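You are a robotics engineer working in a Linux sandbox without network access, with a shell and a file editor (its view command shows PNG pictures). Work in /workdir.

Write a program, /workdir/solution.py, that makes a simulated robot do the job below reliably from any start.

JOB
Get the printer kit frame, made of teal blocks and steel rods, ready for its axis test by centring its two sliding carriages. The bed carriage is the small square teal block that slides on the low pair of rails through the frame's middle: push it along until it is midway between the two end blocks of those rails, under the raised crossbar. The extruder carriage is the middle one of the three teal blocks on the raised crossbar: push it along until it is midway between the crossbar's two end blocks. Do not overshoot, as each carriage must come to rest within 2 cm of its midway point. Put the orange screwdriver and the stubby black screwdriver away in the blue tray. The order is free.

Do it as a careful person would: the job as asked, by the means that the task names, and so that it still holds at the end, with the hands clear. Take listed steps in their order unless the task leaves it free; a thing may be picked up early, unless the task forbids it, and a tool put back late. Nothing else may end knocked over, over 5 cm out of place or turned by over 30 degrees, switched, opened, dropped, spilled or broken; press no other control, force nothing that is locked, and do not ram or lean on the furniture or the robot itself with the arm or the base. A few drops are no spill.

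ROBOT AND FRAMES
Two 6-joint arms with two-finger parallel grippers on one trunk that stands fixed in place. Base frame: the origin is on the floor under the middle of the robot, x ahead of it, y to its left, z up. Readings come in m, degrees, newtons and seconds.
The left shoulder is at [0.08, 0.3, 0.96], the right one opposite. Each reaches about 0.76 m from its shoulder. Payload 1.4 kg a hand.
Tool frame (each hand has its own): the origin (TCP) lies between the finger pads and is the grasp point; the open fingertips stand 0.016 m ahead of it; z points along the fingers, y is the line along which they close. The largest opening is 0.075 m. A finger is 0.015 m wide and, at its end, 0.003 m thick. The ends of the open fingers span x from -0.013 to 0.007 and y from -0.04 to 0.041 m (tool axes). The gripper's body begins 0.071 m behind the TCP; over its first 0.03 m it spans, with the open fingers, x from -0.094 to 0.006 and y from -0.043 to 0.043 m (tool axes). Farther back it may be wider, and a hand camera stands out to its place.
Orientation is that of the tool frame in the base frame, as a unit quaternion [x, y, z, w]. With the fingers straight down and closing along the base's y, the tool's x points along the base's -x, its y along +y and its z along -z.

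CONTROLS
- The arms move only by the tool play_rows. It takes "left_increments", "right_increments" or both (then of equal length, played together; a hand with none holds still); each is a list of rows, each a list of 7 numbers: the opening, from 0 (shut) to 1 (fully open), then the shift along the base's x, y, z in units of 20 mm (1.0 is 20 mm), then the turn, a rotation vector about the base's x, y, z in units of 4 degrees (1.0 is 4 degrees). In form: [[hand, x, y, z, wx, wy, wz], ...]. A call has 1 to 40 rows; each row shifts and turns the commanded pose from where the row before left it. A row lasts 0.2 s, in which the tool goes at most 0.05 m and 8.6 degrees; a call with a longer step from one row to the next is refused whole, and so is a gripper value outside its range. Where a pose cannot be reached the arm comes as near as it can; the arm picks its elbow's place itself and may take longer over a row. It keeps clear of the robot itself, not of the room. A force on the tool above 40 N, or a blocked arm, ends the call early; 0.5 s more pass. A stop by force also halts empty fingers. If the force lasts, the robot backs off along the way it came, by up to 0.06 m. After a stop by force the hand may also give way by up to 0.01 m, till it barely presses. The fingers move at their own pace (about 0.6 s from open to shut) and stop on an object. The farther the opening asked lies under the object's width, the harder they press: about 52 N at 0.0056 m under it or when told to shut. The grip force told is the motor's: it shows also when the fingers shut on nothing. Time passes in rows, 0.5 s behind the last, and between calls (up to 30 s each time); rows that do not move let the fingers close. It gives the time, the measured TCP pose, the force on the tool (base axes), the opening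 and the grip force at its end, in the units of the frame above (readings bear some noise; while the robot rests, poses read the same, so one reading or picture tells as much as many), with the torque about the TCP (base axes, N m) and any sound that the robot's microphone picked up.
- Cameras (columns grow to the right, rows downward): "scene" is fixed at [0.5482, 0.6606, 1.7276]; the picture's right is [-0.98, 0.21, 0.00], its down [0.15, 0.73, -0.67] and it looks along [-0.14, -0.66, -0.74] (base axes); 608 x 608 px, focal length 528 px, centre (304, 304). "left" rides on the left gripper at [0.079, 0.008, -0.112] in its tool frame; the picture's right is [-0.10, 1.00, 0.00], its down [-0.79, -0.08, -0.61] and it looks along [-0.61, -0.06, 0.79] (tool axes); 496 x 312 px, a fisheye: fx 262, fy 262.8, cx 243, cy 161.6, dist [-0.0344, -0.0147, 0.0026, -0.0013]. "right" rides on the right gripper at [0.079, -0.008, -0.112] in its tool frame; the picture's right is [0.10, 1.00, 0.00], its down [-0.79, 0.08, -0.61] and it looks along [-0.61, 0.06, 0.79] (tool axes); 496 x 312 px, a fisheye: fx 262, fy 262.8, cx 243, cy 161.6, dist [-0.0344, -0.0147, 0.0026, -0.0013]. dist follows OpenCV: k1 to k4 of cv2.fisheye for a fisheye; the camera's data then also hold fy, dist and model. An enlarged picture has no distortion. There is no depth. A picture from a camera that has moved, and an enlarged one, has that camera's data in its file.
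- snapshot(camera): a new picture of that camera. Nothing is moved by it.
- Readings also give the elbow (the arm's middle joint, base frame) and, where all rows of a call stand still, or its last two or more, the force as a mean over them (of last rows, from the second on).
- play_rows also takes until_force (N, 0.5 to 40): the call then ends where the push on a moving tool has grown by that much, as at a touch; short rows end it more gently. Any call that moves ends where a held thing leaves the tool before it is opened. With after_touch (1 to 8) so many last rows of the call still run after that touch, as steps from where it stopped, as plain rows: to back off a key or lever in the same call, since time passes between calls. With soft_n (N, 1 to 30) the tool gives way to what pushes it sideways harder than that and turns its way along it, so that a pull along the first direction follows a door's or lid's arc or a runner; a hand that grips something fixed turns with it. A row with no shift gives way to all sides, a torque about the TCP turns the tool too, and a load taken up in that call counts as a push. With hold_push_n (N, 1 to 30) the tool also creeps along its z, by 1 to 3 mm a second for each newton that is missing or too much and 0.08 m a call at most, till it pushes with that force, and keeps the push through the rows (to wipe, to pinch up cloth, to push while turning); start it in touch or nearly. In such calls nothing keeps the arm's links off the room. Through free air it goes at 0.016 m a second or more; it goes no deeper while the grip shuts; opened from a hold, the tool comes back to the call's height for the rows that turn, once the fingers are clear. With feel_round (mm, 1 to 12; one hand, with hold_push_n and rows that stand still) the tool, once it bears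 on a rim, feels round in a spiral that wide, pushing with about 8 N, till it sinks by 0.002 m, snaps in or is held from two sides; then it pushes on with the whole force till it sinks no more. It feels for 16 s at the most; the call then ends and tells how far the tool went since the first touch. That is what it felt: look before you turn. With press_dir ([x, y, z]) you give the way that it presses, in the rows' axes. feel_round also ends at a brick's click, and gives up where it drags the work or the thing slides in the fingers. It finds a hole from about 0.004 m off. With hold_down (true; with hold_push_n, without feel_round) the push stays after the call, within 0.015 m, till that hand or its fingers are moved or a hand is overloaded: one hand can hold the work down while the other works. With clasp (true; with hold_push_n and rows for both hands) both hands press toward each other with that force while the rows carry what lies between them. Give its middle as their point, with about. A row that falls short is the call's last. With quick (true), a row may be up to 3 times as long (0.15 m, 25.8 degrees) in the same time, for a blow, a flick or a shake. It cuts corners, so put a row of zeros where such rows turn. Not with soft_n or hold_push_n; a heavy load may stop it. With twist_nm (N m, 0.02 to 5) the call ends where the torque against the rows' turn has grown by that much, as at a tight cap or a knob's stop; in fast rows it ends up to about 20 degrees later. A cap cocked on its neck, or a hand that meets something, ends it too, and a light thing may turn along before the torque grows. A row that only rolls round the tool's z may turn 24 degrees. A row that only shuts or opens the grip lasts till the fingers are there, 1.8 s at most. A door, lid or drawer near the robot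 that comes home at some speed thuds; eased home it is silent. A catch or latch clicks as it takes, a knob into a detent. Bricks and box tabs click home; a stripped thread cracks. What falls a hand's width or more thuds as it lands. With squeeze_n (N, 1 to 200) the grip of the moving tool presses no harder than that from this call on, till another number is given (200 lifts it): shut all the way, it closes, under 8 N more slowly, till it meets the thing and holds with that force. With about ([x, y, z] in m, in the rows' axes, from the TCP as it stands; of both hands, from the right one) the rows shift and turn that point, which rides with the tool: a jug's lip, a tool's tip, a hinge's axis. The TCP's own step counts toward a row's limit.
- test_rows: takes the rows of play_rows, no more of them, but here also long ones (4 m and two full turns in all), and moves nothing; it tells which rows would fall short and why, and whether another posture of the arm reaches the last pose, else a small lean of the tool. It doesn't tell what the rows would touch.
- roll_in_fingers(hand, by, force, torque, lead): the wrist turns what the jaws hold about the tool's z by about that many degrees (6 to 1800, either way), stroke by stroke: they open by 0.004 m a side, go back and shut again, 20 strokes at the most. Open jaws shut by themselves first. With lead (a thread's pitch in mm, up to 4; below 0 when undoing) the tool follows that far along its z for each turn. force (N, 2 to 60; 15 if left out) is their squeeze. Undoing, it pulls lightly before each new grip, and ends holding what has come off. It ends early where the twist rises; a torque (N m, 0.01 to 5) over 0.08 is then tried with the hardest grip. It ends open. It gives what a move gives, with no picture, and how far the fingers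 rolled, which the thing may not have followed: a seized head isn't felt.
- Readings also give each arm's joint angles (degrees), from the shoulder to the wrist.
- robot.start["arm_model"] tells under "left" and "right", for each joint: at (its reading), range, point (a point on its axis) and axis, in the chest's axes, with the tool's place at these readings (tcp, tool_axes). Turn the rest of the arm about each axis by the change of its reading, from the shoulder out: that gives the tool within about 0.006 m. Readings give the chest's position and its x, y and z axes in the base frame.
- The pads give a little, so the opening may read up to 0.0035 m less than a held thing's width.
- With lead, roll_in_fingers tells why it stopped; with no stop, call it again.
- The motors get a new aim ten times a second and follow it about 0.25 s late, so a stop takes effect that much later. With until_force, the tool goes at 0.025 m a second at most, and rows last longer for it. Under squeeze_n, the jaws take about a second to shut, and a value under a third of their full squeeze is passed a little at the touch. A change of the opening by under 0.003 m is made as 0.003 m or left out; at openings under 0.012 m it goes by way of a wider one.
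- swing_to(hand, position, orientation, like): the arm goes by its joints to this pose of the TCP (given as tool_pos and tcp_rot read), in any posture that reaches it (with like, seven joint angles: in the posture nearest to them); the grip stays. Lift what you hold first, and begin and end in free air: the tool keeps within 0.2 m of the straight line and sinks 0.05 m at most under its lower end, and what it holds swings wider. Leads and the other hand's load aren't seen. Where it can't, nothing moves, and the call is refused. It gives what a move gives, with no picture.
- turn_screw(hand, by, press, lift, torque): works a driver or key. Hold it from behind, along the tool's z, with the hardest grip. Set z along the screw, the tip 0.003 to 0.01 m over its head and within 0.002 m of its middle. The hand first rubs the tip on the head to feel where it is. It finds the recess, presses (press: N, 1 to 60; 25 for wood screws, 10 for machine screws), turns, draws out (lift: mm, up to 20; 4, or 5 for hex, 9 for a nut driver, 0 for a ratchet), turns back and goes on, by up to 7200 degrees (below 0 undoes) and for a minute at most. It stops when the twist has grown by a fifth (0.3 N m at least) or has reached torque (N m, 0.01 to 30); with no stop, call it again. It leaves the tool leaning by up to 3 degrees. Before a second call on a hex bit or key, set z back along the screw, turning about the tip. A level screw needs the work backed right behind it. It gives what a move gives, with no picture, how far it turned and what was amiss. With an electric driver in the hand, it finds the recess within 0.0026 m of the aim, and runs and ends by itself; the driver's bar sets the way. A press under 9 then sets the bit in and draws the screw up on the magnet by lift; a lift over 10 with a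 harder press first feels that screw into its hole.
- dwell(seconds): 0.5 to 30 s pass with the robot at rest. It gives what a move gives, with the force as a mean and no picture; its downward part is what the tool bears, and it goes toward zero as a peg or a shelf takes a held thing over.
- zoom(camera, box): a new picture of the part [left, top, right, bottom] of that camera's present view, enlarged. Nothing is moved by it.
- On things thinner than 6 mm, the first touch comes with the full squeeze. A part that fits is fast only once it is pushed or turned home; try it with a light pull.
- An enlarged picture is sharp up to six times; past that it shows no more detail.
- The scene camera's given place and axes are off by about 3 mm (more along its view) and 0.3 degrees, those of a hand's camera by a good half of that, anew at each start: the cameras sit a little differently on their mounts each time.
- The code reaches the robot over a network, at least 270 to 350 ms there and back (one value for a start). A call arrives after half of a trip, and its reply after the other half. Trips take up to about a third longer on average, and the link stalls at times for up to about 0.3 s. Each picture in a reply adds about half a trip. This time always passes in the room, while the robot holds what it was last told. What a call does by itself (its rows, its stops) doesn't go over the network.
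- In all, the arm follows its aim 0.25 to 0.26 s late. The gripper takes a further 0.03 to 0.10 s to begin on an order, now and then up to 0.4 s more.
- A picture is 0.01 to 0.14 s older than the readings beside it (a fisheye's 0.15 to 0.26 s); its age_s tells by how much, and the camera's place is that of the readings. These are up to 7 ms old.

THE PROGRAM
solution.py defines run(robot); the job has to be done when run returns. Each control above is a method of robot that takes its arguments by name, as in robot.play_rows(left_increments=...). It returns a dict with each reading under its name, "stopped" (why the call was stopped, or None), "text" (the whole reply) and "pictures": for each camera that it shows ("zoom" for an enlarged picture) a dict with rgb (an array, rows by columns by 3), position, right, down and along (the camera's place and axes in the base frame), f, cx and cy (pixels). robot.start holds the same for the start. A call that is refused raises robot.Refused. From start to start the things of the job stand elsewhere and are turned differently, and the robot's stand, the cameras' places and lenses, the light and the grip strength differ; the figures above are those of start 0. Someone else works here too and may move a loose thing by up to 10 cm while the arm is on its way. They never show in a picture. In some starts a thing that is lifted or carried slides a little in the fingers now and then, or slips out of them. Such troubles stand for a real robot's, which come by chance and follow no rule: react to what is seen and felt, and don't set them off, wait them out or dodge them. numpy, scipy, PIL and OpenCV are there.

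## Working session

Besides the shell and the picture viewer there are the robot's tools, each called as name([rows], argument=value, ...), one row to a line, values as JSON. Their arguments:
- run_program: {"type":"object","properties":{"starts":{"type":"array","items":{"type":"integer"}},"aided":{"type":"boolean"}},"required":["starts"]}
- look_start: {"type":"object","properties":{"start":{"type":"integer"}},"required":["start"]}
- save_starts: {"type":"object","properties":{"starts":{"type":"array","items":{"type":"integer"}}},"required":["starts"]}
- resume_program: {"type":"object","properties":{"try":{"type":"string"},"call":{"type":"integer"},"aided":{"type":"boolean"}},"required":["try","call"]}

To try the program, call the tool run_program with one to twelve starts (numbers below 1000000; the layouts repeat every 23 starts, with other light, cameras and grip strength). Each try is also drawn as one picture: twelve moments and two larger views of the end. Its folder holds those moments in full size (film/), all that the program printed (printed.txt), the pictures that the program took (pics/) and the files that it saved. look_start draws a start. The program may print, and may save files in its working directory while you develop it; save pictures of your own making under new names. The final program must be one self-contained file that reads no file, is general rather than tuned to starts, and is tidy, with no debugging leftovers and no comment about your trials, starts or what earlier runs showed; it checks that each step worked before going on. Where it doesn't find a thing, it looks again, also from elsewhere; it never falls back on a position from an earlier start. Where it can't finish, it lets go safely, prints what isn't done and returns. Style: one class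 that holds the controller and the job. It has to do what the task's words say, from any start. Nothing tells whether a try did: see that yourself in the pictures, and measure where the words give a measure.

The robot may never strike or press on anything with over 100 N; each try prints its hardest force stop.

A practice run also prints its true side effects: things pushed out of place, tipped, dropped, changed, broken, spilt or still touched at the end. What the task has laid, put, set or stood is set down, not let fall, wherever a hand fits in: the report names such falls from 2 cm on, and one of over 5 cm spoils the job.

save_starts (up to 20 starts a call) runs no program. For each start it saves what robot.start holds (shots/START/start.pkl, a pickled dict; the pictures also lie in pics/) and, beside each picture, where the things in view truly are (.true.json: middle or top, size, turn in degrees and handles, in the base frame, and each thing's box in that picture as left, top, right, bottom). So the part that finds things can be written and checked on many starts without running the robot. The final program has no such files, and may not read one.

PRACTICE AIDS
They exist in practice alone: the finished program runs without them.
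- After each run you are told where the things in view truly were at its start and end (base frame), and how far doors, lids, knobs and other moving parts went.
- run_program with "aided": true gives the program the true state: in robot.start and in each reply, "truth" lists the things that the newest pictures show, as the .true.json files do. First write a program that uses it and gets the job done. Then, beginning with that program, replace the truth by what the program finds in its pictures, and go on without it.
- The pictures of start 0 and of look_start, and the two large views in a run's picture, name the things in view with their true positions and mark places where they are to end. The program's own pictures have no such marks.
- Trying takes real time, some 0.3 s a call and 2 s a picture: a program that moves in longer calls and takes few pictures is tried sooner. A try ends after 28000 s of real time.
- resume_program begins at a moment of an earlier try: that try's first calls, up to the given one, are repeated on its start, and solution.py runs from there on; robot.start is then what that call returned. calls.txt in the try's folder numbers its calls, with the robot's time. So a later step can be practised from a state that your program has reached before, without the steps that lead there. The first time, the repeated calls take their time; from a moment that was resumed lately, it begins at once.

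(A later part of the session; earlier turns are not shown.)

```bash
cd /workdir && ls && wc -l src/*.py && cat build.sh && cat src/00_head.py src/10_geometry.py
```

```text
B.npy
W.npy
W2.npy
big16.pkl
big17.pkl
big22.pkl
build.sh
core.py
data.py
dev_aid.py
dev_collect.py
dev_log.py
dev_probe.py
dev_trace.py
ev.py
ev_dark.pkl
ev_orange.pkl
exp.py
fit.pkl
fitmodel.py
fitw.py
gold.py
jfit.py
jfit2.py
kin.py
pics
prof.py
refit.py
replay.py
rows.pkl
rows_dark.pkl
runs
seq.py
short.sh
shots
show.py
solution.py
src
start0
t_frame.py
t_push.py
t_things.py
tools_common.py
vis.py
wire.py
  118 src/00_head.py
   78 src/10_geometry.py
  102 src/20_arm.py
  170 src/30_motion.py
  298 src/40_vision.py
  134 src/50_things.py
  118 src/55_search.py
  121 src/60_push.py
  290 src/70_tools.py
   39 src/80_job.py
    4 src/99_tail.py
 1472 total
#!/bin/bash
# core.py = all parts; solution.py = core + optional dev tail
cd /workdir; cat src/[0-8]*.py > core.py
if [ -n "$1" ]; then cat core.py "$@" > solution.py; else cat core.py src/99_tail.py > solution.py; fi
"""Centre the two carriages of the printer kit frame and put two screwdrivers in the blue tray.

The kit's parts are known by shape only; where they stand is fitted to the camera pictures.
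Lengths are in metres and angles in radians unless a name says otherwise.
"""
import itertools

import cv2
import numpy as np
from scipy import linalg, ndimage
from scipy.spatial.transform import Rotation, Slerp

TABLE = 0.74
CLUTTER = TABLE + 0.04      # small things lie about up to this height
UP = np.array([0.0, 0.0, 1.0])
SIDES = ("left", "right")
CORNERS = np.array(list(itertools.product((-1, 1), repeat=3)))

# A box is (middle x, y, z, half size x, y, z, turn about z).  The frame's own x runs along the
# crossbar and its y points to the side with the motors.  Carriages are listed at their midway points.
BLOCKS = np.array([
    [0.0066, -0.0188, 0.8238, 0.0375, 0.0367, 0.0192, 0.053],   # bed carriage
    [0.0103, -0.0119, 1.0313, 0.0376, 0.0230, 0.0369, 0.0],     # extruder carriage
    [-0.0040, 0.1873, 0.8222, 0.0386, 0.0399, 0.0204, 0.052],   # ends of the bed rails
    [0.0174, -0.2249, 0.8239, 0.0361, 0.0430, 0.0176, 0.051],
    [-0.1851, -0.0116, 1.0283, 0.0429, 0.0224, 0.0351, 0.0],    # ends of the crossbar
    [0.2063, -0.0122, 1.0282, 0.0435, 0.0218, 0.0357, 0.0],
    [-0.2026, -0.0349, 1.2133, 0.0187, 0.0382, 0.0390, -0.01],  # tops of the uprights
    [0.2364, -0.0342, 1.2106, 0.0181, 0.0375, 0.0380, 0.0],
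    [-0.2013, -0.0323, 0.8165, 0.0182, 0.0381, 0.0398, 0.0],    # bottoms of the uprights
    [0.2380, -0.0356, 0.8186, 0.0183, 0.0380, 0.0390, 0.01],
    [-0.2073, 0.1659, 0.7806, 0.0192, 0.0385, 0.0422, 0.015],   # feet
    [0.2371, 0.1527, 0.7791, 0.0184, 0.0381, 0.0408, 0.037],
    [-0.1784, -0.2510, 0.7784, 0.0187, 0.0381, 0.0400, 0.023],
    [0.2563, -0.2515, 0.7803, 0.0180, 0.0373, 0.0400, 0.035],
])
FITTINGS = np.array([
    [0.0135, 0.0355, 1.0244, 0.0285, 0.0275, 0.0290, 0.0],      # extruder motor
    [0.0103, -0.0120, 1.0764, 0.0050, 0.0050, 0.0100, 0.0],     # extruder screw
    [-0.1900, 0.0320, 1.0295, 0.0280, 0.0245, 0.0280, 0.0],     # crossbar motor
    [-0.0040, 0.1950, 0.7830, 0.0280, 0.0280, 0.0200, 0.052],   # bed motor
    [-0.1730, -0.0330, 0.8150, 0.0120, 0.0220, 0.0220, 0.0],    # motors of the uprights
    [0.1980, -0.0330, 0.8150, 0.0230, 0.0220, 0.0220, 0.0],
    [-0.2010, -0.0335, 1.0350, 0.0070, 0.0270, 0.2300, 0.0],    # uprights
    [0.2370, -0.0335, 1.0350, 0.0070, 0.0270, 0.2300, 0.0],
    [-0.2010, -0.0540, 1.0285, 0.0120, 0.0150, 0.0300, 0.0],    # their sleeves
    [0.2370, -0.0540, 1.0285, 0.0120, 0.0150, 0.0300, 0.0],
    [0.0170, -0.0110, 1.2430, 0.2200, 0.0060, 0.0060, 0.0],     # top rod
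    [0.0110, -0.0135, 1.0285, 0.1600, 0.0060, 0.0260, 0.0],     # crossbar
    [0.0069, -0.0202, 0.8240, 0.0260, 0.1700, 0.0060, 0.052],   # bed rails
    [-0.0060, 0.2330, 0.8210, 0.0150, 0.0100, 0.0050, 0.052],   # belt screws
    [0.0100, 0.1725, 0.8110, 0.2860, 0.0045, 0.0045, -0.011],   # cross rods
    [0.0380, -0.2400, 0.8110, 0.2400, 0.0060, 0.0045, 0.0],
    [-0.1950, -0.0450, 0.7970, 0.0060, 0.1800, 0.0060, 0.056],  # side rods
    [0.2460, -0.0450, 0.7970, 0.0060, 0.1800, 0.0060, 0.056],
    [-0.1900, 0.0350, 0.9150, 0.0100, 0.0150, 0.0900, 0.0],     # hanging motor lead
])
# rides: the boxes that slide with it.  part and size: the middle (from the block's) and half size of what is
# pushed.  touch: the point of the shut fingers that is aimed at the height and depth of aim on that part.
CARRIAGES = {
    "bed carriage": dict(
        index=0, ends=[2, 3], rides=[0], axis=np.array([-0.052, 0.9986, 0.0]), travel=0.125,
        part=np.zeros(3), size=BLOCKS[0, 3:6], aim=np.array([0.0, 0.0, 0.007]),
        touch=np.array([-0.003, 0.0, 0.016]), dips=range(35, 71, 7), with_tips=True),
    "extruder carriage": dict(
        index=1, ends=[4, 5], rides=[len(BLOCKS), 1, len(BLOCKS) + 1], axis=np.array([1.0, 0.0, 0.0]), travel=0.11,
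        part=np.array([0.003, 0.047, -0.006]), size=np.array([0.030, 0.0275, 0.008]), aim=np.array([0.0, 0.0275, 0.0]),
        touch=np.array([0.007, 0.0, -0.012]), dips=range(-8, 25, 8), with_tips=False),
}
ROUNDING = 0.004

# profile: (distance from the butt, radius).  hold: the best grip point, which a screwdriver's pose refers to.
# grips: how far from there it may be gripped.  handle: the length that has the colour.
SCREWDRIVERS = {
    "orange screwdriver": dict(
        profile=np.array([(0.0, 0.0055), (0.0035, 0.0075), (0.018, 0.0082), (0.035, 0.0076), (0.050, 0.005),
                          (0.057, 0.0058), (0.065, 0.003), (0.066, 0.002), (0.112, 0.002)]),
        hold=0.028, grips=np.array([-0.01, 0.0, 0.01, 0.05, 0.07]), colour="orange", handle=0.0535),
    "stubby black screwdriver": dict(
        profile=np.array([(0.0, 0.010), (0.003, 0.0118), (0.016, 0.0128), (0.028, 0.0114), (0.039, 0.009),
                          (0.046, 0.0095), (0.054, 0.0035), (0.056, 0.0022), (0.072, 0.0022)]),
        hold=0.019, grips=np.array([-0.008, 0.0, 0.008, 0.026, 0.046]), colour="dark", handle=0.054),
}
CELL = 0.001                # of the maps in which screwdrivers are sought
FAINT = 32                  # a faint edge's change of log brightness for each metre
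RIM_PROBES = 60
TRAY = np.array([0.065, 0.060, 0.014])    # half size
TRAY_WALL, TRAY_FLOOR = 0.003, 0.004
TRAY_NAME = "blue tray"

# The robot's own stand: the plate that bears the arms, its column and the mast.
STAND = np.array([
    [0.04, 0.0, 0.82, 0.122, 0.433, 0.032, 0.0],
    [0.0, 0.0, 0.40, 0.08, 0.08, 0.41, 0.0],
    [0.0, 0.0, 1.25, 0.04, 0.04, 0.38, 0.0],
])
FINGERTIP_BALLS = 12
FINGER_BALLS = 24
UPPER_ARM_BALLS = 7
JOINT_WEIGHTS = np.array([1.3, 1.3, 1.1, 0.7, 0.5, 0.35])    # roughly how far each joint sweeps the hand
# An arm's bias is what its six joints' readings and its base's place are off by: how much that may be at
# first, and how much it may change from one look or posture to the next.
BIAS_DOUBT = np.diag([0.008, 0.008, 0.010, 0.045, 0.020, 0.035, 0.008, 0.005, 0.005]) ** 2
BIAS_DRIFT = np.diag([0.002, 0.002, 0.002, 0.005, 0.005, 0.005, 0.0015, 0.0015, 0.0015]) ** 2
SCENE_DOUBT = np.diag([0.004, 0.004, 0.004, 0.003, 0.003, 0.003]) ** 2    # of the scene camera's turn and place
HOVER = 0.06                # how far above a grasp the hand stops to look
STROKE = 0.0375             # of each finger
SNUG, RELEASE = 0.002, 0.004    # how far each finger stands off a screwdriver just before gripping, and to let go
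TOUCH = 3                   # newtons with which a hand feels for the table or the tray's floor
LEANS = np.radians(list(itertools.product((0, -20, 20), (0, -14, 14), [0])))    # of a hand that lays one down
PARKED = np.radians([90, 7, 104, 69, 0, 0])     # the left arm's joints, swung out of the way
HAND_EYE = np.array([0.079, 0.0, -0.112])       # a hand camera's place in the tool's axes
HAND_GAZE = np.array([-0.35, 0.0, 0.937])       # the middle of what it sees past the fingers
RUN_UP = 0.014              # the gap between fingers and carriage before a push
CENTRED = 0.008             # a carriage this near its midway point is left alone
TOLERATED = 0.016           # and this near it is in place, even allowing for the cameras' error
SURE, LIKELY = 0.67, 0.47   # how well a shape must fit: to be believed anywhere, or where it is expected
LOOKS, ATTEMPTS = 14, 8      # at most, for one search and for one screwdriver


class Unfinished(Exception):
    """A step of the job could not be done."""


class PrinterKitJob:
    """The controller for both arms, the picture fitting and the job itself."""

    def __init__(self, robot):
        self.robot = robot
        self.state = dict(robot.start)
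        self.random = np.random.default_rng(0)
        self.arms = {side: self.arm_geometry(side) for side in SIDES}
        self.grip = {side: 1.0 for side in SIDES}
        self.hold = None                                      # how a hand holds a screwdriver, while it does
        self.bias = {side: np.zeros(9) for side in SIDES}
        self.bias_doubt = {side: BIAS_DOUBT for side in SIDES}
        self.frame = None                                     # x, y and turn of the printer frame
        self.slid = np.zeros(2)                               # each carriage's way from its midway point
        self.scene_error = np.zeros(6)                        # the scene camera's turn and shift
        self.poses = {}                                       # where the screwdrivers and the tray are known to be
        self.hints = {}                                       # roughly where a thing is to be sought

    # ---------------------------------------------------------------- geometry

    @staticmethod
    def turn(axis, angle):
        """Rotation matrices about one axis, for one angle or many."""
        return Rotation.from_rotvec(np.multiply.outer(angle, axis)).as_matrix()

    @staticmethod
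    def unit(vectors):
        return vectors / np.maximum(np.linalg.norm(vectors, axis=-1, keepdims=True), 1e-9)

    @staticmethod
    def spin(points, angle):
        """Points turned about the z axis."""
        x, y, z = np.moveaxis(np.asarray(points, float), -1, 0)
        c, s = np.cos(angle), np.sin(angle)
        return np.stack(np.broadcast_arrays(c * x - s * y, s * x + c * y, z), -1)

    def placed(self, points, pose):
        """Points of a thing that stands at pose (x, y, turn)."""
        return self.spin(points, pose[2]) + [pose[0], pose[1], 0.0]

    def frame_boxes(self, frame=None, slid=None):
        """The frame's blocks, then its fittings, in the base's axes."""
        frame = self.frame if frame is None else frame
        slid = self.slid if slid is None else slid
        boxes = np.vstack([BLOCKS, FITTINGS])
        for carriage in CARRIAGES.values():
            boxes[carriage["rides"], :3] += slid[carriage["index"]] * carriage["axis"]
        boxes[:, :3] = self.placed(boxes[:, :3], frame)
        boxes[:, 6] += frame[2]
        return boxes

    @staticmethod
    def box_distance(points, boxes):
        """Signed distance from each point to the nearest box."""
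        x, y, z = np.moveaxis(points, -1, 0)
        nearest = np.full(x.shape, np.inf)
        for cx, cy, cz, hx, hy, hz, angle in boxes:
            c, s = np.cos(angle), np.sin(angle)
            dx, dy = x - cx, y - cy
            a, b, h = np.abs(c * dx + s * dy) - hx, np.abs(c * dy - s * dx) - hy, np.abs(z - cz) - hz
            outside = np.sqrt(np.maximum(a, 0) ** 2 + np.maximum(b, 0) ** 2 + np.maximum(h, 0) ** 2)
            nearest = np.minimum(nearest, outside + np.minimum(np.maximum(np.maximum(a, b), h), 0))
        return nearest

    def ray_entry(self, eye, points, boxes):
        """Where the ray to each point enters each box, as a part of its length (inf for a miss)."""
        start = self.spin(eye - boxes[:, :3], -boxes[:, 6])
        way = self.spin((points - eye)[:, None], -boxes[:, 6])
        way[np.abs(way) < 1e-9] = 1e-9
        low, high = (-boxes[:, 3:6] - start) / way, (boxes[:, 3:6] - start) / way
        enter, leave = np.minimum(low, high).max(-1), np.maximum(low, high).min(-1)
        return np.where((enter < leave) & (leave > 0), enter, np.inf)
```

```bash
cd /workdir && cat src/20_arm.py src/30_motion.py
```

```text
    # ---------------------------------------------------------------- the arms' shape and reach

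    def arm_geometry(self, side):
        """Link lengths and joint limits of one arm, with both arms' angles counted the same way."""
        model = self.robot.start["arm_model"][side]
        base, shoulder, _, elbow, wrist, tilt, roll = np.array(model["point"])
        axes = np.array(model["tool_axes"]).T
        centre = roll + axes[:, 2] * ((tilt - roll) @ axes[:, 2])
        sense = np.sign(model["axis"][0][2])
        signs, zero = np.array([sense, 1, 1, 1, sense, sense]), np.array([0, 0, 0, 0, 90.0, 0])
        limits = np.delete(model["range"], 2, axis=0) - zero[:, None]
        forearm = wrist - elbow
        return dict(
            base=np.array([base[0], base[1], shoulder[2]]) + self.robot.start["chest position"],
            lead=np.linalg.norm((shoulder - base)[:2]), upper=np.linalg.norm(elbow - shoulder),
            fore=np.linalg.norm(forearm), link=np.linalg.norm(centre - wrist),
            crank=np.radians(model["at"][1] + model["at"][3]) - np.arctan2(np.hypot(*forearm[:2]), forearm[2]),
            tcp=axes.T @ (model["tcp"] - centre), signs=signs, zero=zero,
            limits=np.sort(np.radians(limits * signs[:, None]), axis=1))

    def joints(self, side):
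        arm = self.arms[side]
        return np.radians((np.delete(self.state[side + "_joint angles"], 2) - arm["zero"]) * arm["signs"])

    def skeleton(self, side, q, bias):
        """Shoulder, elbow, wrist and wrist centre, the wrist's axes and the tool's pose for rows of joints."""
        arm, q = self.arms[side], q + bias[..., :6]
        x_axis, y_axis = np.eye(3)[:2]
        heading = self.turn(UP, q[:, 0])
        out = heading[:, :, 0]

        def link(length, pitch):
            return length * (np.sin(pitch)[:, None] * out + np.cos(pitch)[:, None] * UP)

        pitch = q[:, 1:4].sum(1)
        shoulder = arm["base"] + bias[..., 6:] + arm["lead"] * out
        elbow = shoulder + link(arm["upper"], q[:, 1])
        wrist = elbow + link(arm["fore"], q[:, 1] + q[:, 2] - arm["crank"])
        centre = wrist + link(arm["link"], pitch)
        wrist_axes = heading @ self.turn(y_axis, pitch)
        axes = wrist_axes @ self.turn(x_axis, q[:, 4]) @ self.turn(UP, q[:, 5])
        return dict(shoulder=shoulder, elbow=elbow, wrist=wrist, centre=centre, wrist_axes=wrist_axes,
                    fore_axes=heading @ self.turn(y_axis, q[:, 1] + q[:, 2]),
                    tcp=centre + axes @ arm["tcp"], axes=axes)

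    def bias_effect(self, side):
        """How the tool's turn and place change with each part of an arm's bias."""
        part = self.skeleton(side, self.joints(side), self.bias[side] + 1e-4 * np.eye(10, 9, -1))
        turns = Rotation.from_matrix(part["axes"][1:] @ part["axes"][0].T).as_rotvec()
        return np.c_[turns, part["tcp"][1:] - part["tcp"][0]].T / 1e-4

    def reach(self, side, tcp, axes):
        """Joints for true tool poses, and how far each set keeps from limits and full stretch (below 0: too far)."""
        arm, bias = self.arms[side], self.bias[side]
        tcp, axes = np.reshape(tcp, (-1, 3)), np.reshape(axes, (-1, 3, 3))
        centre = tcp - axes @ arm["tcp"] - arm["base"] - bias[6:]
        heading = np.arctan2(centre[:, 1], centre[:, 0])
        local = self.turn(UP, -heading) @ axes
        pitch = np.arctan2(local[:, 0, 2], local[:, 2, 2]) % (2 * np.pi)
        tilt = -np.arcsin(np.clip(local[:, 1, 2], -1, 1))
        roll = np.arctan2(local[:, 1, 0], local[:, 1, 1])
        radius = np.hypot(centre[:, 0], centre[:, 1])
        out = radius - arm["lead"] - arm["link"] * np.sin(pitch)
        up = centre[:, 2] - arm["link"] * np.cos(pitch)
        cosine = (out ** 2 + up ** 2 - arm["upper"] ** 2 - arm["fore"] ** 2) / (2 * arm["upper"] * arm["fore"])
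        bend = np.arccos(np.clip(cosine, -1, 1))
        lift = np.arctan2(out, up) - np.arctan2(arm["fore"] * np.sin(bend), arm["upper"] + arm["fore"] * np.cos(bend))
        q = np.stack([heading, lift, bend + arm["crank"], pitch - lift - bend - arm["crank"], tilt, roll], 1) - bias[:6]
        slack = np.minimum(q - arm["limits"][:, 0], arm["limits"][:, 1] - q).min(1)
        return q, np.minimum.reduce([slack, bend - 0.25, 4 * (radius - 0.08), 1.3 - np.abs(q[:, 4])])

    @staticmethod
    def hand_balls(grip):
        """Balls (x, y, z, radius) that cover the hand in the tool's axes, the fingers' lower halves first."""
        half = STROKE * grip
        low = [(-0.007, 0.0015, 0.011, 0.005), (0.002, 0.0015, 0.011, 0.005), (-0.013, 0.003, -0.002, 0.007),
               (0.0, 0.003, -0.002, 0.007), (-0.020, 0.005, -0.018, 0.009), (-0.002, 0.005, -0.018, 0.009)]
        high = [(-0.030, 0.007, -0.036, 0.011), (-0.004, 0.008, -0.036, 0.011), (-0.055, 0.009, -0.055, 0.013),
                (-0.030, 0.011, -0.058, 0.014), (-0.006, 0.011, -0.058, 0.014), (-0.084, 0.008, -0.068, 0.012)]
        balls = [(x, sign * (half + y), z, r) for x, y, z, r in low + high for sign in (-1, 1)]
        balls += [(x, y, -0.086, 0.018) for x in (-0.078, -0.055, -0.032, -0.010) for y in (-0.028, 0.0, 0.028)]
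        balls += [(-0.044, 0.0, z, 0.031) for z in (-0.115, -0.14, -0.165, -0.19)]
        balls += [(x, 0.0, -0.135 + 0.1 * x, 0.012) for x in (0.0, 0.02, 0.04, 0.06)]
        return np.array(balls + [(-0.085, 0.0, -0.108, 0.016), (0.089, 0.0, -0.123, 0.022)])

    def arm_balls(self, side, q, grip):
        """Middles and radii of balls that cover what a hand holds, the hand and the arm, and where the arm's begin."""
        part = self.skeleton(side, q, self.bias[side])
        hand = self.hand_balls(grip)
        if self.hold and self.hold["side"] == side:
            hand = np.vstack([self.hold["balls"], hand])
        middles = [part["tcp"][:, None] + hand[:, :3] @ part["axes"].transpose(0, 2, 1)]
        back = part["fore_axes"][:, :, 0]
        links = [(part["centre"] - 0.072 * part["wrist_axes"][:, :, 0], 0.038),
                 ((part["centre"] + part["wrist"]) / 2 - 0.04 * part["wrist_axes"][:, :, 0], 0.03),
                 (part["wrist"], 0.042)]
        knee = part["elbow"] - 0.06 * back + 0.04 * part["fore_axes"][:, :, 2]
        links += [(part["wrist"] + t * (knee - part["wrist"]), 0.036) for t in np.linspace(0.17, 1, 6)]
        links += [(part["elbow"] + t * (part["shoulder"] - part["elbow"]), 0.042) for t in np.linspace(0, 1.2, 7)]
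        middles.append(np.stack([middle for middle, _ in links], 1))
        return np.concatenate(middles, 1), np.r_[hand[:, 3], [radius for _, radius in links]], len(hand)

    # ---------------------------------------------------------------- keeping clear

    def clearance(self, side, q, grip=None, boxes=None, skip=0, down=False):
        """The least gap between the arm and everything known, for each row of joints.

        The first skip balls of the hand may touch the work.  With down, the fingers may reach the table.
        """
        grip = self.grip[side] if grip is None else grip
        boxes = self.frame_boxes() if boxes is None else boxes
        balls, radii, hand = self.arm_balls(side, np.reshape(q, (-1, 6)), grip)
        room = self.box_distance(balls, boxes) - radii
        floors = np.full(len(radii), CLUTTER)
        if down:
            floors[:hand] = TABLE + 0.015
            floors[:hand - len(self.hand_balls(grip)) + FINGER_BALLS] = 0.0
        room = np.minimum(room, balls[..., 2] - radii - floors)
        free = balls[:, :-UPPER_ARM_BALLS]
        stand = self.box_distance(free, STAND) - radii[:-UPPER_ARM_BALLS]
        other = self.other(side)
        others, other_radii, _ = self.arm_balls(other, self.joints(other)[None], self.grip[other])
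        stout = other_radii > 0.015
        gaps = [room[:, skip:].min(1), stand.min(1)]
        for middle, radius in zip(others[0, stout], other_radii[stout]):
            gaps.append((np.linalg.norm(balls - middle, axis=2) - radii).min(1) - radius - 0.02)
        for index in range(-UPPER_ARM_BALLS + 1, 0):
            own = np.linalg.norm(balls[:, :hand] - balls[:, index, None], axis=2) - radii[:hand]
            gaps.append(own.min(1) - radii[index] + 0.01)
        return np.minimum.reduce(gaps)

    @staticmethod
    def other(side):
        return SIDES[1 - SIDES.index(side)]

    @staticmethod
    def between(start, end, step=0.035):
        """Rows of joints from just after start to end."""
        count = int(np.linalg.norm((end - start) * JOINT_WEIGHTS) / step) + 1
        return start + np.linspace(0, 1, count + 1)[1:, None] * (end - start)

    def route(self, side, goal, margin=0.035):
        """Joint waypoints to goal that keep a margin, or what room there is near the two ends; None if none."""
        start = self.joints(side)
        ends = np.array([start, goal])
        room = self.clearance(side, ends) - 0.002

        def free(first, last):
            path = self.between(first, last)
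            away = np.linalg.norm((path[:, None] - ends) * JOINT_WEIGHTS, axis=2)
            need = np.minimum((room + 0.04 * np.maximum(away - 0.05, 0)).min(1), margin)
            return bool((self.clearance(side, path) >= need).all())

        path = [start, goal] if free(start, goal) else self.search_route(side, ends, free)
        if path is None:
            return None
        for _ in range(40 * (len(path) > 2)):
            first, last = np.sort(self.random.choice(len(path) - 1, 2, replace=False))
            cut = [path[i] + self.random.random() * (path[i + 1] - path[i]) for i in (first, last)]
            if free(*cut):
                path = path[:first + 1] + cut + path[last + 1:]
        return path

    def search_route(self, side, ends, free):
        """Grow a tree of free moves from each end until they meet, the hand staying near and above both ends."""
        tcps = self.skeleton(side, ends, self.bias[side])["tcp"]
        limits = self.arms[side]["limits"]
        low, high = limits[:, 0] + 0.1, limits[:, 1] - 0.1
        low[[0, 1]], high[0] = (ends[:, 0].min() - 0.3, -1.0), ends[:, 0].max() + 0.3
        samples = self.random.uniform(low, high, (20000, 6))
        part = self.skeleton(side, samples, self.bias[side])
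        near = ((part["tcp"] > tcps.min(0) - [0.2, 0.15, 0.0]) & (part["tcp"] < tcps.max(0) + [0.1, 0.15, 0.3])).all(1)
        near &= self.reach(side, part["tcp"], part["axes"])[1] > 0.05
        samples = samples[near][:1500]
        samples = samples[self.clearance(side, samples) > 0.02]
        trees = [[[ends[0]]], [[ends[1]]]]

        def nearest(tree, q):
            return min(tree, key=lambda branch: np.linalg.norm((branch[-1] - q) * JOINT_WEIGHTS))

        for count, sample in enumerate(samples):
            own, other = trees[count % 2], trees[1 - count % 2]
            branch = nearest(own, sample)
            step = sample - branch[-1]
            new = branch[-1] + step * min(1, 0.4 / np.linalg.norm(step * JOINT_WEIGHTS))
            if free(branch[-1], new):
                own.append(branch + [new])
                across = nearest(other, new)
                if free(new, across[-1]):
                    path = own[-1] + across[::-1]
                    return path[::-1] if count % 2 else path
        return None

    # ---------------------------------------------------------------- moving

    def read_pose(self, side):
        return (np.array(self.state[side + "_tool_pos"]),
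                Rotation.from_quat(self.state[side + "_tcp_rot"]).as_matrix())

    def pose(self, side):
        """Where the tool truly is, as far as the looks so far tell."""
        tcp, axes = self.read_pose(side)
        part = self.skeleton(side, self.joints(side), np.outer([0, 1], self.bias[side]))
        return tcp + part["tcp"][1] - part["tcp"][0], axes @ part["axes"][0].T @ part["axes"][1]

    def play(self, side, rows, **options):
        """Play rows on one arm; returns why they ended early, or None."""
        for first in range(0, len(rows), 40):
            chunk = np.asarray(rows[first:first + 40], float).tolist()
            try:
                self.state.update(self.robot.play_rows(**{side + "_increments": chunk}, **options))
            except self.robot.Refused as refusal:
                return f"refused: {refusal}"
            if self.state["stopped"]:
                return self.state["stopped"]
        return None

    def follow(self, side, tcps, axes, speed, **options):
        """Take the tool through poses as they are read, gathering and losing speed gently."""
        tcp, now = self.read_pose(side)
        tcps, turns = np.vstack([tcp, tcps]), Rotation.from_matrix(np.concatenate([[now], axes]))
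        angles = (turns[1:] * turns[:-1].inv()).magnitude()
        lengths = np.maximum(np.linalg.norm(np.diff(tcps, axis=0), axis=1), 0.25 * angles) + 1e-9
        marks = np.r_[0, np.cumsum(lengths)]
        count = int(marks[-1] / (0.2 * speed)) + 2
        pace = np.minimum(np.minimum(np.arange(count), np.arange(count)[::-1]) + 1, 2)
        stops = np.minimum(np.r_[0, np.cumsum(pace)] / pace.sum(), 1) * marks[-1]
        points = np.stack([np.interp(stops, marks, tcps[:, i]) for i in range(3)], 1)
        turned = Slerp(marks, turns)(stops)
        rows = np.c_[np.full(count, self.grip[side]), np.diff(points, axis=0) / 0.02,
                     (turned[1:] * turned[:-1].inv()).as_rotvec(degrees=True) / 4]
        return self.play(side, rows, **options)

    def glide(self, side, tcp, axes=None, speed=0.08, **options):
        """A straight move to a true pose; without axes the tool keeps its turn."""
        (read_tcp, read_axes), (true_tcp, true_axes) = self.read_pose(side), self.pose(side)
        axes = read_axes if axes is None else axes @ true_axes.T @ read_axes
        return self.follow(side, [tcp - true_tcp + read_tcp], [axes], speed, **options)

    def settle(self, side, tcp, axes, rounds=3):
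        """Glide to a true pose and take up what the soft joints leave over."""
        for _ in range(rounds):
            stopped = self.glide(side, tcp, axes)
            if stopped:
                raise Unfinished(f"the {side} hand was stopped ({stopped})")
            if np.linalg.norm(self.pose(side)[0] - tcp) < 0.002:
                return

    def travel(self, side, goal, speed=0.14):
        """Go to a set of joints by a way that keeps clear of everything known."""
        for margin in (0.035, 0.022, 0.012):
            path = self.route(side, goal, margin)
            if path is not None:
                part = self.skeleton(side, np.vstack([self.between(*leg) for leg in zip(path, path[1:])]), np.zeros(9))
                self.bias_doubt[side] = self.bias_doubt[side] + BIAS_DRIFT
                stopped = self.follow(side, part["tcp"], part["axes"], speed)
                if stopped:
                    raise Unfinished(f"the {side} arm was stopped on its way ({stopped})")
                return
        raise Unfinished(f"the {side} arm has no clear way")

    def park(self, *sides):
        """Swing arms out beside the stand, clear of the work and of the scene camera's view."""
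        for side in sides:
            goal = PARKED * [np.sign(self.arms[side]["base"][1]), 1, 1, 1, 1, 1]
            if np.abs(self.joints(side) - goal).max() > 0.2:
                self.travel(side, goal)

    def set_grip(self, side, grip):
        self.grip[side] = grip
        self.play(side, [[grip, 0, 0, 0, 0, 0, 0]] * 2)
```

```bash
cd /workdir && cat src/40_vision.py
```

```text
    # ---------------------------------------------------------------- cameras

    def camera(self, picture):
        """A picture's colours with its camera's place and lens."""
        return dict(self.colours(picture["rgb"]), rgb=picture["rgb"], eye=np.array(picture["position"], float),
                    axes=np.array([picture[name] for name in ("right", "down", "along")], float).T,
                    focal=np.array([picture["f"], picture.get("fy", picture["f"])]),
                    middle=np.array([picture["cx"], picture["cy"]]),
                    dist=picture["dist"] if picture.get("model") == "fisheye" else None)

    def view(self, name, picture):
        """A picture of the named camera, taken from where that truly is, and where the arms were.

        effect gives the camera's turn and shift for each error that it may still have; doubt is their covariance.
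        """
        view = dict(self.camera(picture), name=name, effect=np.eye(6), arms=(np.zeros((0, 3)), []))
        if name == "scene":
            view = self.nudged(dict(view, pivot=view["eye"], doubt=SCENE_DOUBT), self.scene_error)
        else:
            (tcp, axes), (true_tcp, true_axes) = self.read_pose(name), self.pose(name)
            error = np.r_[Rotation.from_matrix(true_axes @ axes.T).as_rotvec(), true_tcp - tcp]
            view = dict(self.nudged(dict(view, pivot=tcp), error), effect=self.bias_effect(name), doubt=self.bias_doubt[name])
        middles, radii = [], []
        for side in SIDES:
            balls, sizes, _ = self.arm_balls(side, self.joints(side)[None], self.state[side + "_opening"] / 2 / STROKE)
            keep = np.linalg.norm(balls[0] - view["eye"], axis=1) > 0.05
            middles.append(balls[0, keep])
            radii.append(sizes[keep] + (0.002 if side == name else 0.008))
        return dict(view, arms=(np.vstack(middles), np.concatenate(radii)))

    def snapshot(self, name):
        return self.view(name, self.robot.snapshot(camera=name)["pictures"][name])

    @staticmethod
    def project(view, points):
        """Pixel positions of points; those behind the camera land far outside the picture."""
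        local = (points - view["eye"]) @ view["axes"]
        flat = local[..., :2] / np.maximum(local[..., 2:], 1e-4)
        if view["dist"] is not None:
            radius = np.maximum(np.linalg.norm(flat, axis=-1, keepdims=True), 1e-9)
            angle = np.arctan(radius)
            bent = angle * np.polyval(np.r_[view["dist"][::-1], 1.0], angle ** 2)
            flat = flat * np.where(angle < 1.25, bent / radius, 1e3)
        return view["middle"] + view["focal"] * flat

    @staticmethod
    def sample(image, pixels, outside=np.nan):
        """A one-channel image's values at pixel positions."""
        return ndimage.map_coordinates(image, [pixels[..., 1] - 0.5, pixels[..., 0] - 0.5], order=1, cval=outside)

    def top_view(self, view, image, height, corner, shape, cell):
        """The image as it falls on a level plane: a grid from corner on, rows along x (nan where unseen)."""
        x, y = np.meshgrid(*[corner[i] + cell * np.arange(shape[i]) for i in (0, 1)], indexing="ij")
        return self.sample(image, self.project(view, np.stack([x, y, np.full(x.shape, height)], -1)))

    @staticmethod
    def nudged(view, error):
        """The view with its camera turned about its pivot and shifted as an error would have it."""
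        change = view["effect"] @ error
        rotation = Rotation.from_rotvec(change[:3]).as_matrix()

        def moved(points):
            return view["pivot"] + (points - view["pivot"]) @ rotation.T + change[3:]

        arms = view["arms"] if view["name"] == "scene" else (moved(view["arms"][0]), view["arms"][1])
        return dict(view, axes=rotation @ view["axes"], eye=moved(view["eye"]), pivot=moved(view["pivot"]), arms=arms)

    @staticmethod
    def colours(rgb):
        """How surely each pixel is teal, blue or orange (0 to 1), judged against the picture's own greys."""
        level = np.log(cv2.GaussianBlur(rgb.astype(np.float32), (0, 0), 0.7) + 12)
        cool, deep = level[..., 1] - level[..., 0], level[..., 2] - level[..., 1]
        grey = (np.abs(cool + 0.02) < 0.12) & (np.abs(deep + 0.08) < 0.2) & (np.abs(level[..., 1] - 4.75) < 0.55)
        if grey.any():
            cool, deep = cool - np.median(cool[grey]), deep - np.median(deep[grey])

        def ramp(values, low, high):
            return np.clip((values - low) / (high - low), 0, 1)

        teal = ramp(cool, 0.06, 0.22) * ramp(deep - 0.4 * cool, 0.2, 0.12) * ramp(deep, -0.15, -0.05)
        blue = ramp(cool, 0.08, 0.22) * ramp(deep - 0.3 * cool, 0.1, 0.2)
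        orange = ramp(deep, -0.2, -0.45) * ramp(cool, -0.02, -0.1) * ramp(deep - 0.9 * cool, 0.0, -0.15)
        return dict(teal=teal, blue=blue, orange=orange, dark=-level.max(-1) - 0.7 * (teal + blue))

    # ---------------------------------------------------------------- fitting outlines

    def box_outline(self, boxes, eye):
        """Points on the outlines of rounded boxes: each one's box, its place in that box and the outward normal."""
        owners, places, normals = [], [], []
        for index, box in enumerate(boxes):
            seen_from, core = self.spin(eye - box[:3], -box[6]), box[3:6] - ROUNDING
            for along, first, second in itertools.product(range(3), (-1, 1), (-1, 1)):
                across = [(along + 1) % 3, (along + 2) % 3]
                corner = core[across] * (first, second)
                sight = seen_from[across] - corner
                outward = self.unit(np.array([-sight[1], sight[0]]))
                outward *= 1 if outward[0] * first > 0 else -1
                if outward[1] * second < 0:
                    continue
                for step in np.linspace(-1, 1, int(core[along] / 0.004) + 1):
                    place, normal = np.zeros(3), np.zeros(3)
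                    place[along] = step * (core[along] - 0.004)
                    place[across], normal[across] = corner + ROUNDING * outward, outward
                    owners.append(index)
                    places.append(place)
                    normals.append(normal)
        return np.array(owners), np.array(places), np.array(normals)

    def on_boxes(self, boxes, owners, places):
        return boxes[owners, :3] + self.spin(places, boxes[owners, 6])

    def find_edges(self, image, pixels, outward, reach):
        """Where the image falls from 1 to 0 along each outward line (pixels per metre), and whether it does."""
        blur = max(0.002, 1.5 / np.median(np.linalg.norm(outward, axis=1)))
        steps = np.arange(-int(4 * reach / blur) - 4, int(4 * reach / blur) + 5) * blur / 4
        profile = self.sample(image, pixels[:, None] + outward[:, None] * steps[:, None])
        fall = np.nan_to_num(ndimage.correlate1d(profile, np.r_[np.ones(4), 0, -np.ones(4)] / 4, axis=1))[:, 4:-4]
        steps = steps[4:-4]
        best = (np.minimum(fall, 0.6) + 0.5 * fall - 0.5 * (steps / reach) ** 2).argmax(1)
        found = (fall[np.arange(len(best)), best] > 0.45) & (best > 0) & (best < len(steps) - 1)
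        return pixels + outward * steps[best, None], found

    def fit_outline(self, image, outline, doubt, reaches, unknowns):
        """Fit unknowns, which are 0 but for the given covariance, so that an outline meets the edges of the image.

        outline(unknowns) picks the points in sight and returns a function that gives their pixels
        for any unknowns, pushed outward by a given length.  The result holds the unknowns, their
        remaining covariance, the number of points that met an edge and the number that should have.
        """
        normal = prior = np.linalg.inv(doubt)
        for reach in reaches:
            draw = outline(unknowns)
            pixels = draw(unknowns, 0.0)
            if len(pixels) < 8:
                return unknowns, doubt, 0, len(pixels)
            outward = (draw(unknowns, 0.001) - pixels) * 1000
            edges, found = self.find_edges(image, pixels, outward, reach)
            across = outward / (outward ** 2).sum(1, keepdims=True)
            slopes = np.stack([((draw(unknowns + step, 0.0) - pixels) * across).sum(1) / 1e-4
                               for step in np.eye(len(doubt)) * 1e-4], 1)
            gaps, change = ((edges - pixels) * across).sum(1), np.zeros(len(doubt))
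            noise = max(0.0015, reach / 4)
            for _ in range(6):
                weights = found / (1 + ((gaps - slopes @ change) / noise) ** 2) ** 2 / (2 * noise) ** 2
                normal = slopes.T @ (slopes * weights[:, None]) + prior
                change = np.linalg.solve(normal, slopes.T @ (weights * gaps) - prior @ unknowns)
            unknowns = unknowns + change
        return unknowns, np.linalg.inv(normal), (found & (np.abs(gaps - slopes @ change) < 0.002)).sum(), len(pixels)

    def in_sight(self, view, points, boxes):
        """Which points lie in the picture with neither one of the boxes nor an arm in front of them."""
        pixels = self.project(view, points)
        seen = ((pixels > 4) & (pixels < np.array(view["rgb"].shape[1::-1]) - 4)).all(1)
        seen &= self.ray_entry(view["eye"], points, boxes).min(1) > 0.98
        sight = points - view["eye"]
        for middle, radius in zip(*view["arms"]):
            part = np.clip(sight @ (middle - view["eye"]) / (sight ** 2).sum(1), 0, 1)
            seen &= np.linalg.norm(view["eye"] + part[:, None] * sight - middle, axis=1) > radius
        return seen

    def fit_boxes(self, view, colour, arrange, drawn, spread, reaches, error=0.0):
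        """Fit a change, with the given spreads, of boxes of one colour to a view, along with the camera's error.

        arrange(change) gives all boxes: the first drawn ones have the colour, the others only hide things.
        """
        count = len(spread)

        def outline(unknowns):
            moved, boxes = self.nudged(view, unknowns[count:]), arrange(unknowns[:count])
            owners, places, normals = self.box_outline(boxes[:drawn], moved["eye"])
            points = self.on_boxes(boxes, owners, places + 0.003 * normals)
            keep = self.in_sight(moved, points, boxes)
            keep &= np.isinf(self.ray_entry(moved["eye"], points, boxes[:drawn])).all(1)

            def draw(trial, push):
                on_edges = self.on_boxes(arrange(trial[:count]), owners[keep], (places + push * normals)[keep])
                return self.project(self.nudged(view, trial[count:]), on_edges)
            return draw

        doubt = linalg.block_diag(np.diag(spread) ** 2, view["doubt"])
        start = np.r_[np.zeros(count), error + np.zeros(len(view["doubt"]))]
        unknowns, doubt, met, due = self.fit_outline(view[colour], outline, doubt, reaches, start)
        return dict(change=unknowns[:count], spread=np.sqrt(np.diag(doubt))[:count], error=unknowns[count:],
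                    doubt=doubt[count:, count:], met=met, due=due, score=met - 0.3 * due, good=met >= max(20, 0.5 * due))

    def fit_frame(self, view, frame, slid, spread, reaches, error=0.0):
        """Fit the teal blocks to a view.  The spreads are those of the frame's pose (3) and of the carriages (2)."""
        fit = self.fit_boxes(view, "teal", lambda change: self.frame_boxes(frame + change[:3], slid + change[3:]),
                             len(BLOCKS), spread, reaches, error)
        return dict(fit, frame=frame + fit["change"][:3], slid=slid + fit["change"][3:])

    # ---------------------------------------------------------------- finding the frame

    def frame_guesses(self, view):
        """Frame poses at which the fixed blocks fall on teal pixels, best first."""
        cell, corner, size, pad = 0.01, np.array([-0.2, -1.0]), (140, 200), 40
        teal = cv2.GaussianBlur(view["teal"], (0, 0), view["focal"][0] / 200)
        layers = [np.nan_to_num(self.top_view(view, teal - 0.25, block[2], corner - pad * cell,
                                              np.add(size, 2 * pad), cell)) for block in BLOCKS[2:]]
        angles = np.radians(np.arange(0, 360, 3))
        scores = np.zeros((len(angles),) + size)
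        for score, angle in zip(scores, angles):
            for layer, (i, j, _) in zip(layers, np.round(self.spin(BLOCKS[2:, :3], angle) / cell).astype(int) + pad):
                score += layer[i:i + size[0], j:j + size[1]]
        peaks = np.argwhere((scores == ndimage.maximum_filter(scores, 7, mode="wrap")) & (scores > 0.6 * scores.max()))
        peaks = sorted(peaks, key=lambda peak: -scores[tuple(peak)])[:5]
        return [np.r_[corner + cell * peak[1:], angles[peak[0]]] for peak in peaks]

    def carriage_guesses(self, view, frame):
        """For each carriage, the place on its rails where its outline best parts teal from other colours."""
        teal, guesses = view["teal"], np.zeros(2)
        for carriage in CARRIAGES.values():
            ways, scores = np.arange(-carriage["travel"], carriage["travel"], 0.004), []
            for way in ways:
                boxes = self.frame_boxes(frame, np.full(2, way))
                own = boxes[[carriage["index"]]]
                owners, places, normals = self.box_outline(own, view["eye"])
                inside, outside = (self.on_boxes(own, owners, places + push * normals) for push in (-0.005, 0.005))
                free = np.isinf(self.ray_entry(view["eye"], inside, boxes[2:len(BLOCKS)])).all(1)
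                inside, outside = (self.sample(teal, self.project(view, points), 0) for points in (inside, outside))
                scores.append(((inside - outside) * free).mean())
            guesses[carriage["index"]] = ways[np.argmax(scores)]
        return guesses

    def locate_frame(self, view):
        """Search a view for the frame; its best fit, or None."""
        fits = [self.fit_frame(view, guess, self.carriage_guesses(view, guess), [0.03, 0.03, 0.1, 0.02, 0.02],
                               (0.025, 0.018, 0.012, 0.008, 0.005, 0.004)) for guess in self.frame_guesses(view)]
        return max(fits, key=lambda fit: fit["score"], default=None)

    def rough_errors(self, view):
        """The two errors of a hand camera, bred from random ones, that best lay the blocks on the teal pixels."""
        boxes = self.frame_boxes()
        owners, places, normals = self.box_outline(boxes[:len(BLOCKS)], view["eye"])
        inside, outside = (self.on_boxes(boxes, owners, places + push * normals) for push in (-0.008, 0.008))
        seen = np.flatnonzero(self.in_sight(view, outside, boxes))[::2]
        root = np.linalg.cholesky(view["doubt"])
        best = np.zeros((1, len(root)))
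        for brood, size in ((2500, 1.2), (25, 0.5), (25, 0.3), (25, 0.2)):
            draws = np.vstack([best, best.repeat(brood, 0) + size * self.random.normal(size=(brood * len(best), len(root)))])
            changes = draws @ (view["effect"] @ root).T
            rotations = Rotation.from_rotvec(changes[:, :3]).as_matrix()
            within, beyond = (self.sample(view["teal"], self.project(
                view, view["pivot"] + (points[seen] - view["pivot"] - changes[:, None, 3:]) @ rotations), 0)
                for points in (inside, outside))
            best = draws[np.argsort((beyond - within).sum(1) + 0.003 * len(seen) * (draws ** 2).sum(1))[:30]]
        return best[:2] @ root.T

    def register(self, view, slid, play):
        """Fit a view's camera and the carriages to the frame, with a wide search where a near one is not enough."""
        spread, reaches = [1e-5, 1e-5, 1e-5, play, play], (0.02, 0.014, 0.01, 0.006, 0.004, 0.003)
        fit = self.fit_frame(view, self.frame, slid, spread, reaches)
        if view["name"] != "scene" and fit["met"] < 0.75 * fit["due"]:
            wide = dict(view, doubt=view["doubt"] + BIAS_DOUBT + 4 * BIAS_DRIFT)
            for error in self.rough_errors(wide):
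                rival = self.fit_frame(wide, self.frame, slid, spread, reaches[1:], error)
                fit = rival if rival["score"] > fit["score"] + 4 else fit
        return fit

    def take_over(self, view, fit):
        """Learn an arm's bias from a good fit to the view of its camera, and correct that view."""
        if fit["good"] and view["name"] != "scene":
            self.bias[view["name"]] = self.bias[view["name"]] + fit["error"]
            self.bias_doubt[view["name"]] = fit["doubt"] + BIAS_DRIFT
            view.update(self.nudged(view, fit["error"]), doubt=fit["doubt"])

    def sight_frame(self, side):
        """Look through a hand's camera and learn from the frame where that hand truly is."""
        view = self.snapshot(side)
        self.take_over(view, self.register(view, self.slid, 0.004))
        return view

    def gauge(self, view, carriage):
        """Measure a carriage's way from its midway point; returns whether the view shows it well enough."""
        index = carriage["index"]
        fit = self.register(view, self.slid, 0.012)
        guess = self.carriage_guesses(self.nudged(view, fit["error"] * fit["good"]), self.frame)[index]
        if abs(guess - fit["slid"][index]) > 0.006:
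            rival = self.register(view, np.where(np.arange(2) == index, guess, self.slid), 0.012)
            fit = rival if rival["score"] > fit["score"] + 2 else fit
        if not fit["good"] or fit["spread"][3 + index] > 0.004:
            return False
        self.take_over(view, fit)
        self.slid[index] = fit["slid"][index]
        return True

    def zoom(self, points, margin=0.03):
        """An enlarged scene picture of the place where the points are; None if it lies out of view."""
        whole = self.camera(self.robot.start["pictures"]["scene"])
        size = min(whole["rgb"].shape[:2])
        pixels = self.project(whole, np.reshape(points, (-1, 3))).clip(0, size)
        low, high = pixels.min(0), pixels.max(0)
        border = margin * whole["focal"][0] / np.linalg.norm(np.reshape(points, (-1, 3)).mean(0) - whole["eye"])
        width = int(np.clip((high - low).max() + 2 * border, size / 5, size))
        left, top = np.clip((low + high - width) / 2, 0, size - width).astype(int).tolist()
        reply = self.robot.zoom(camera="scene", box=[left, top, left + width, top + width])
        return self.view("scene", reply["pictures"]["zoom"])
```

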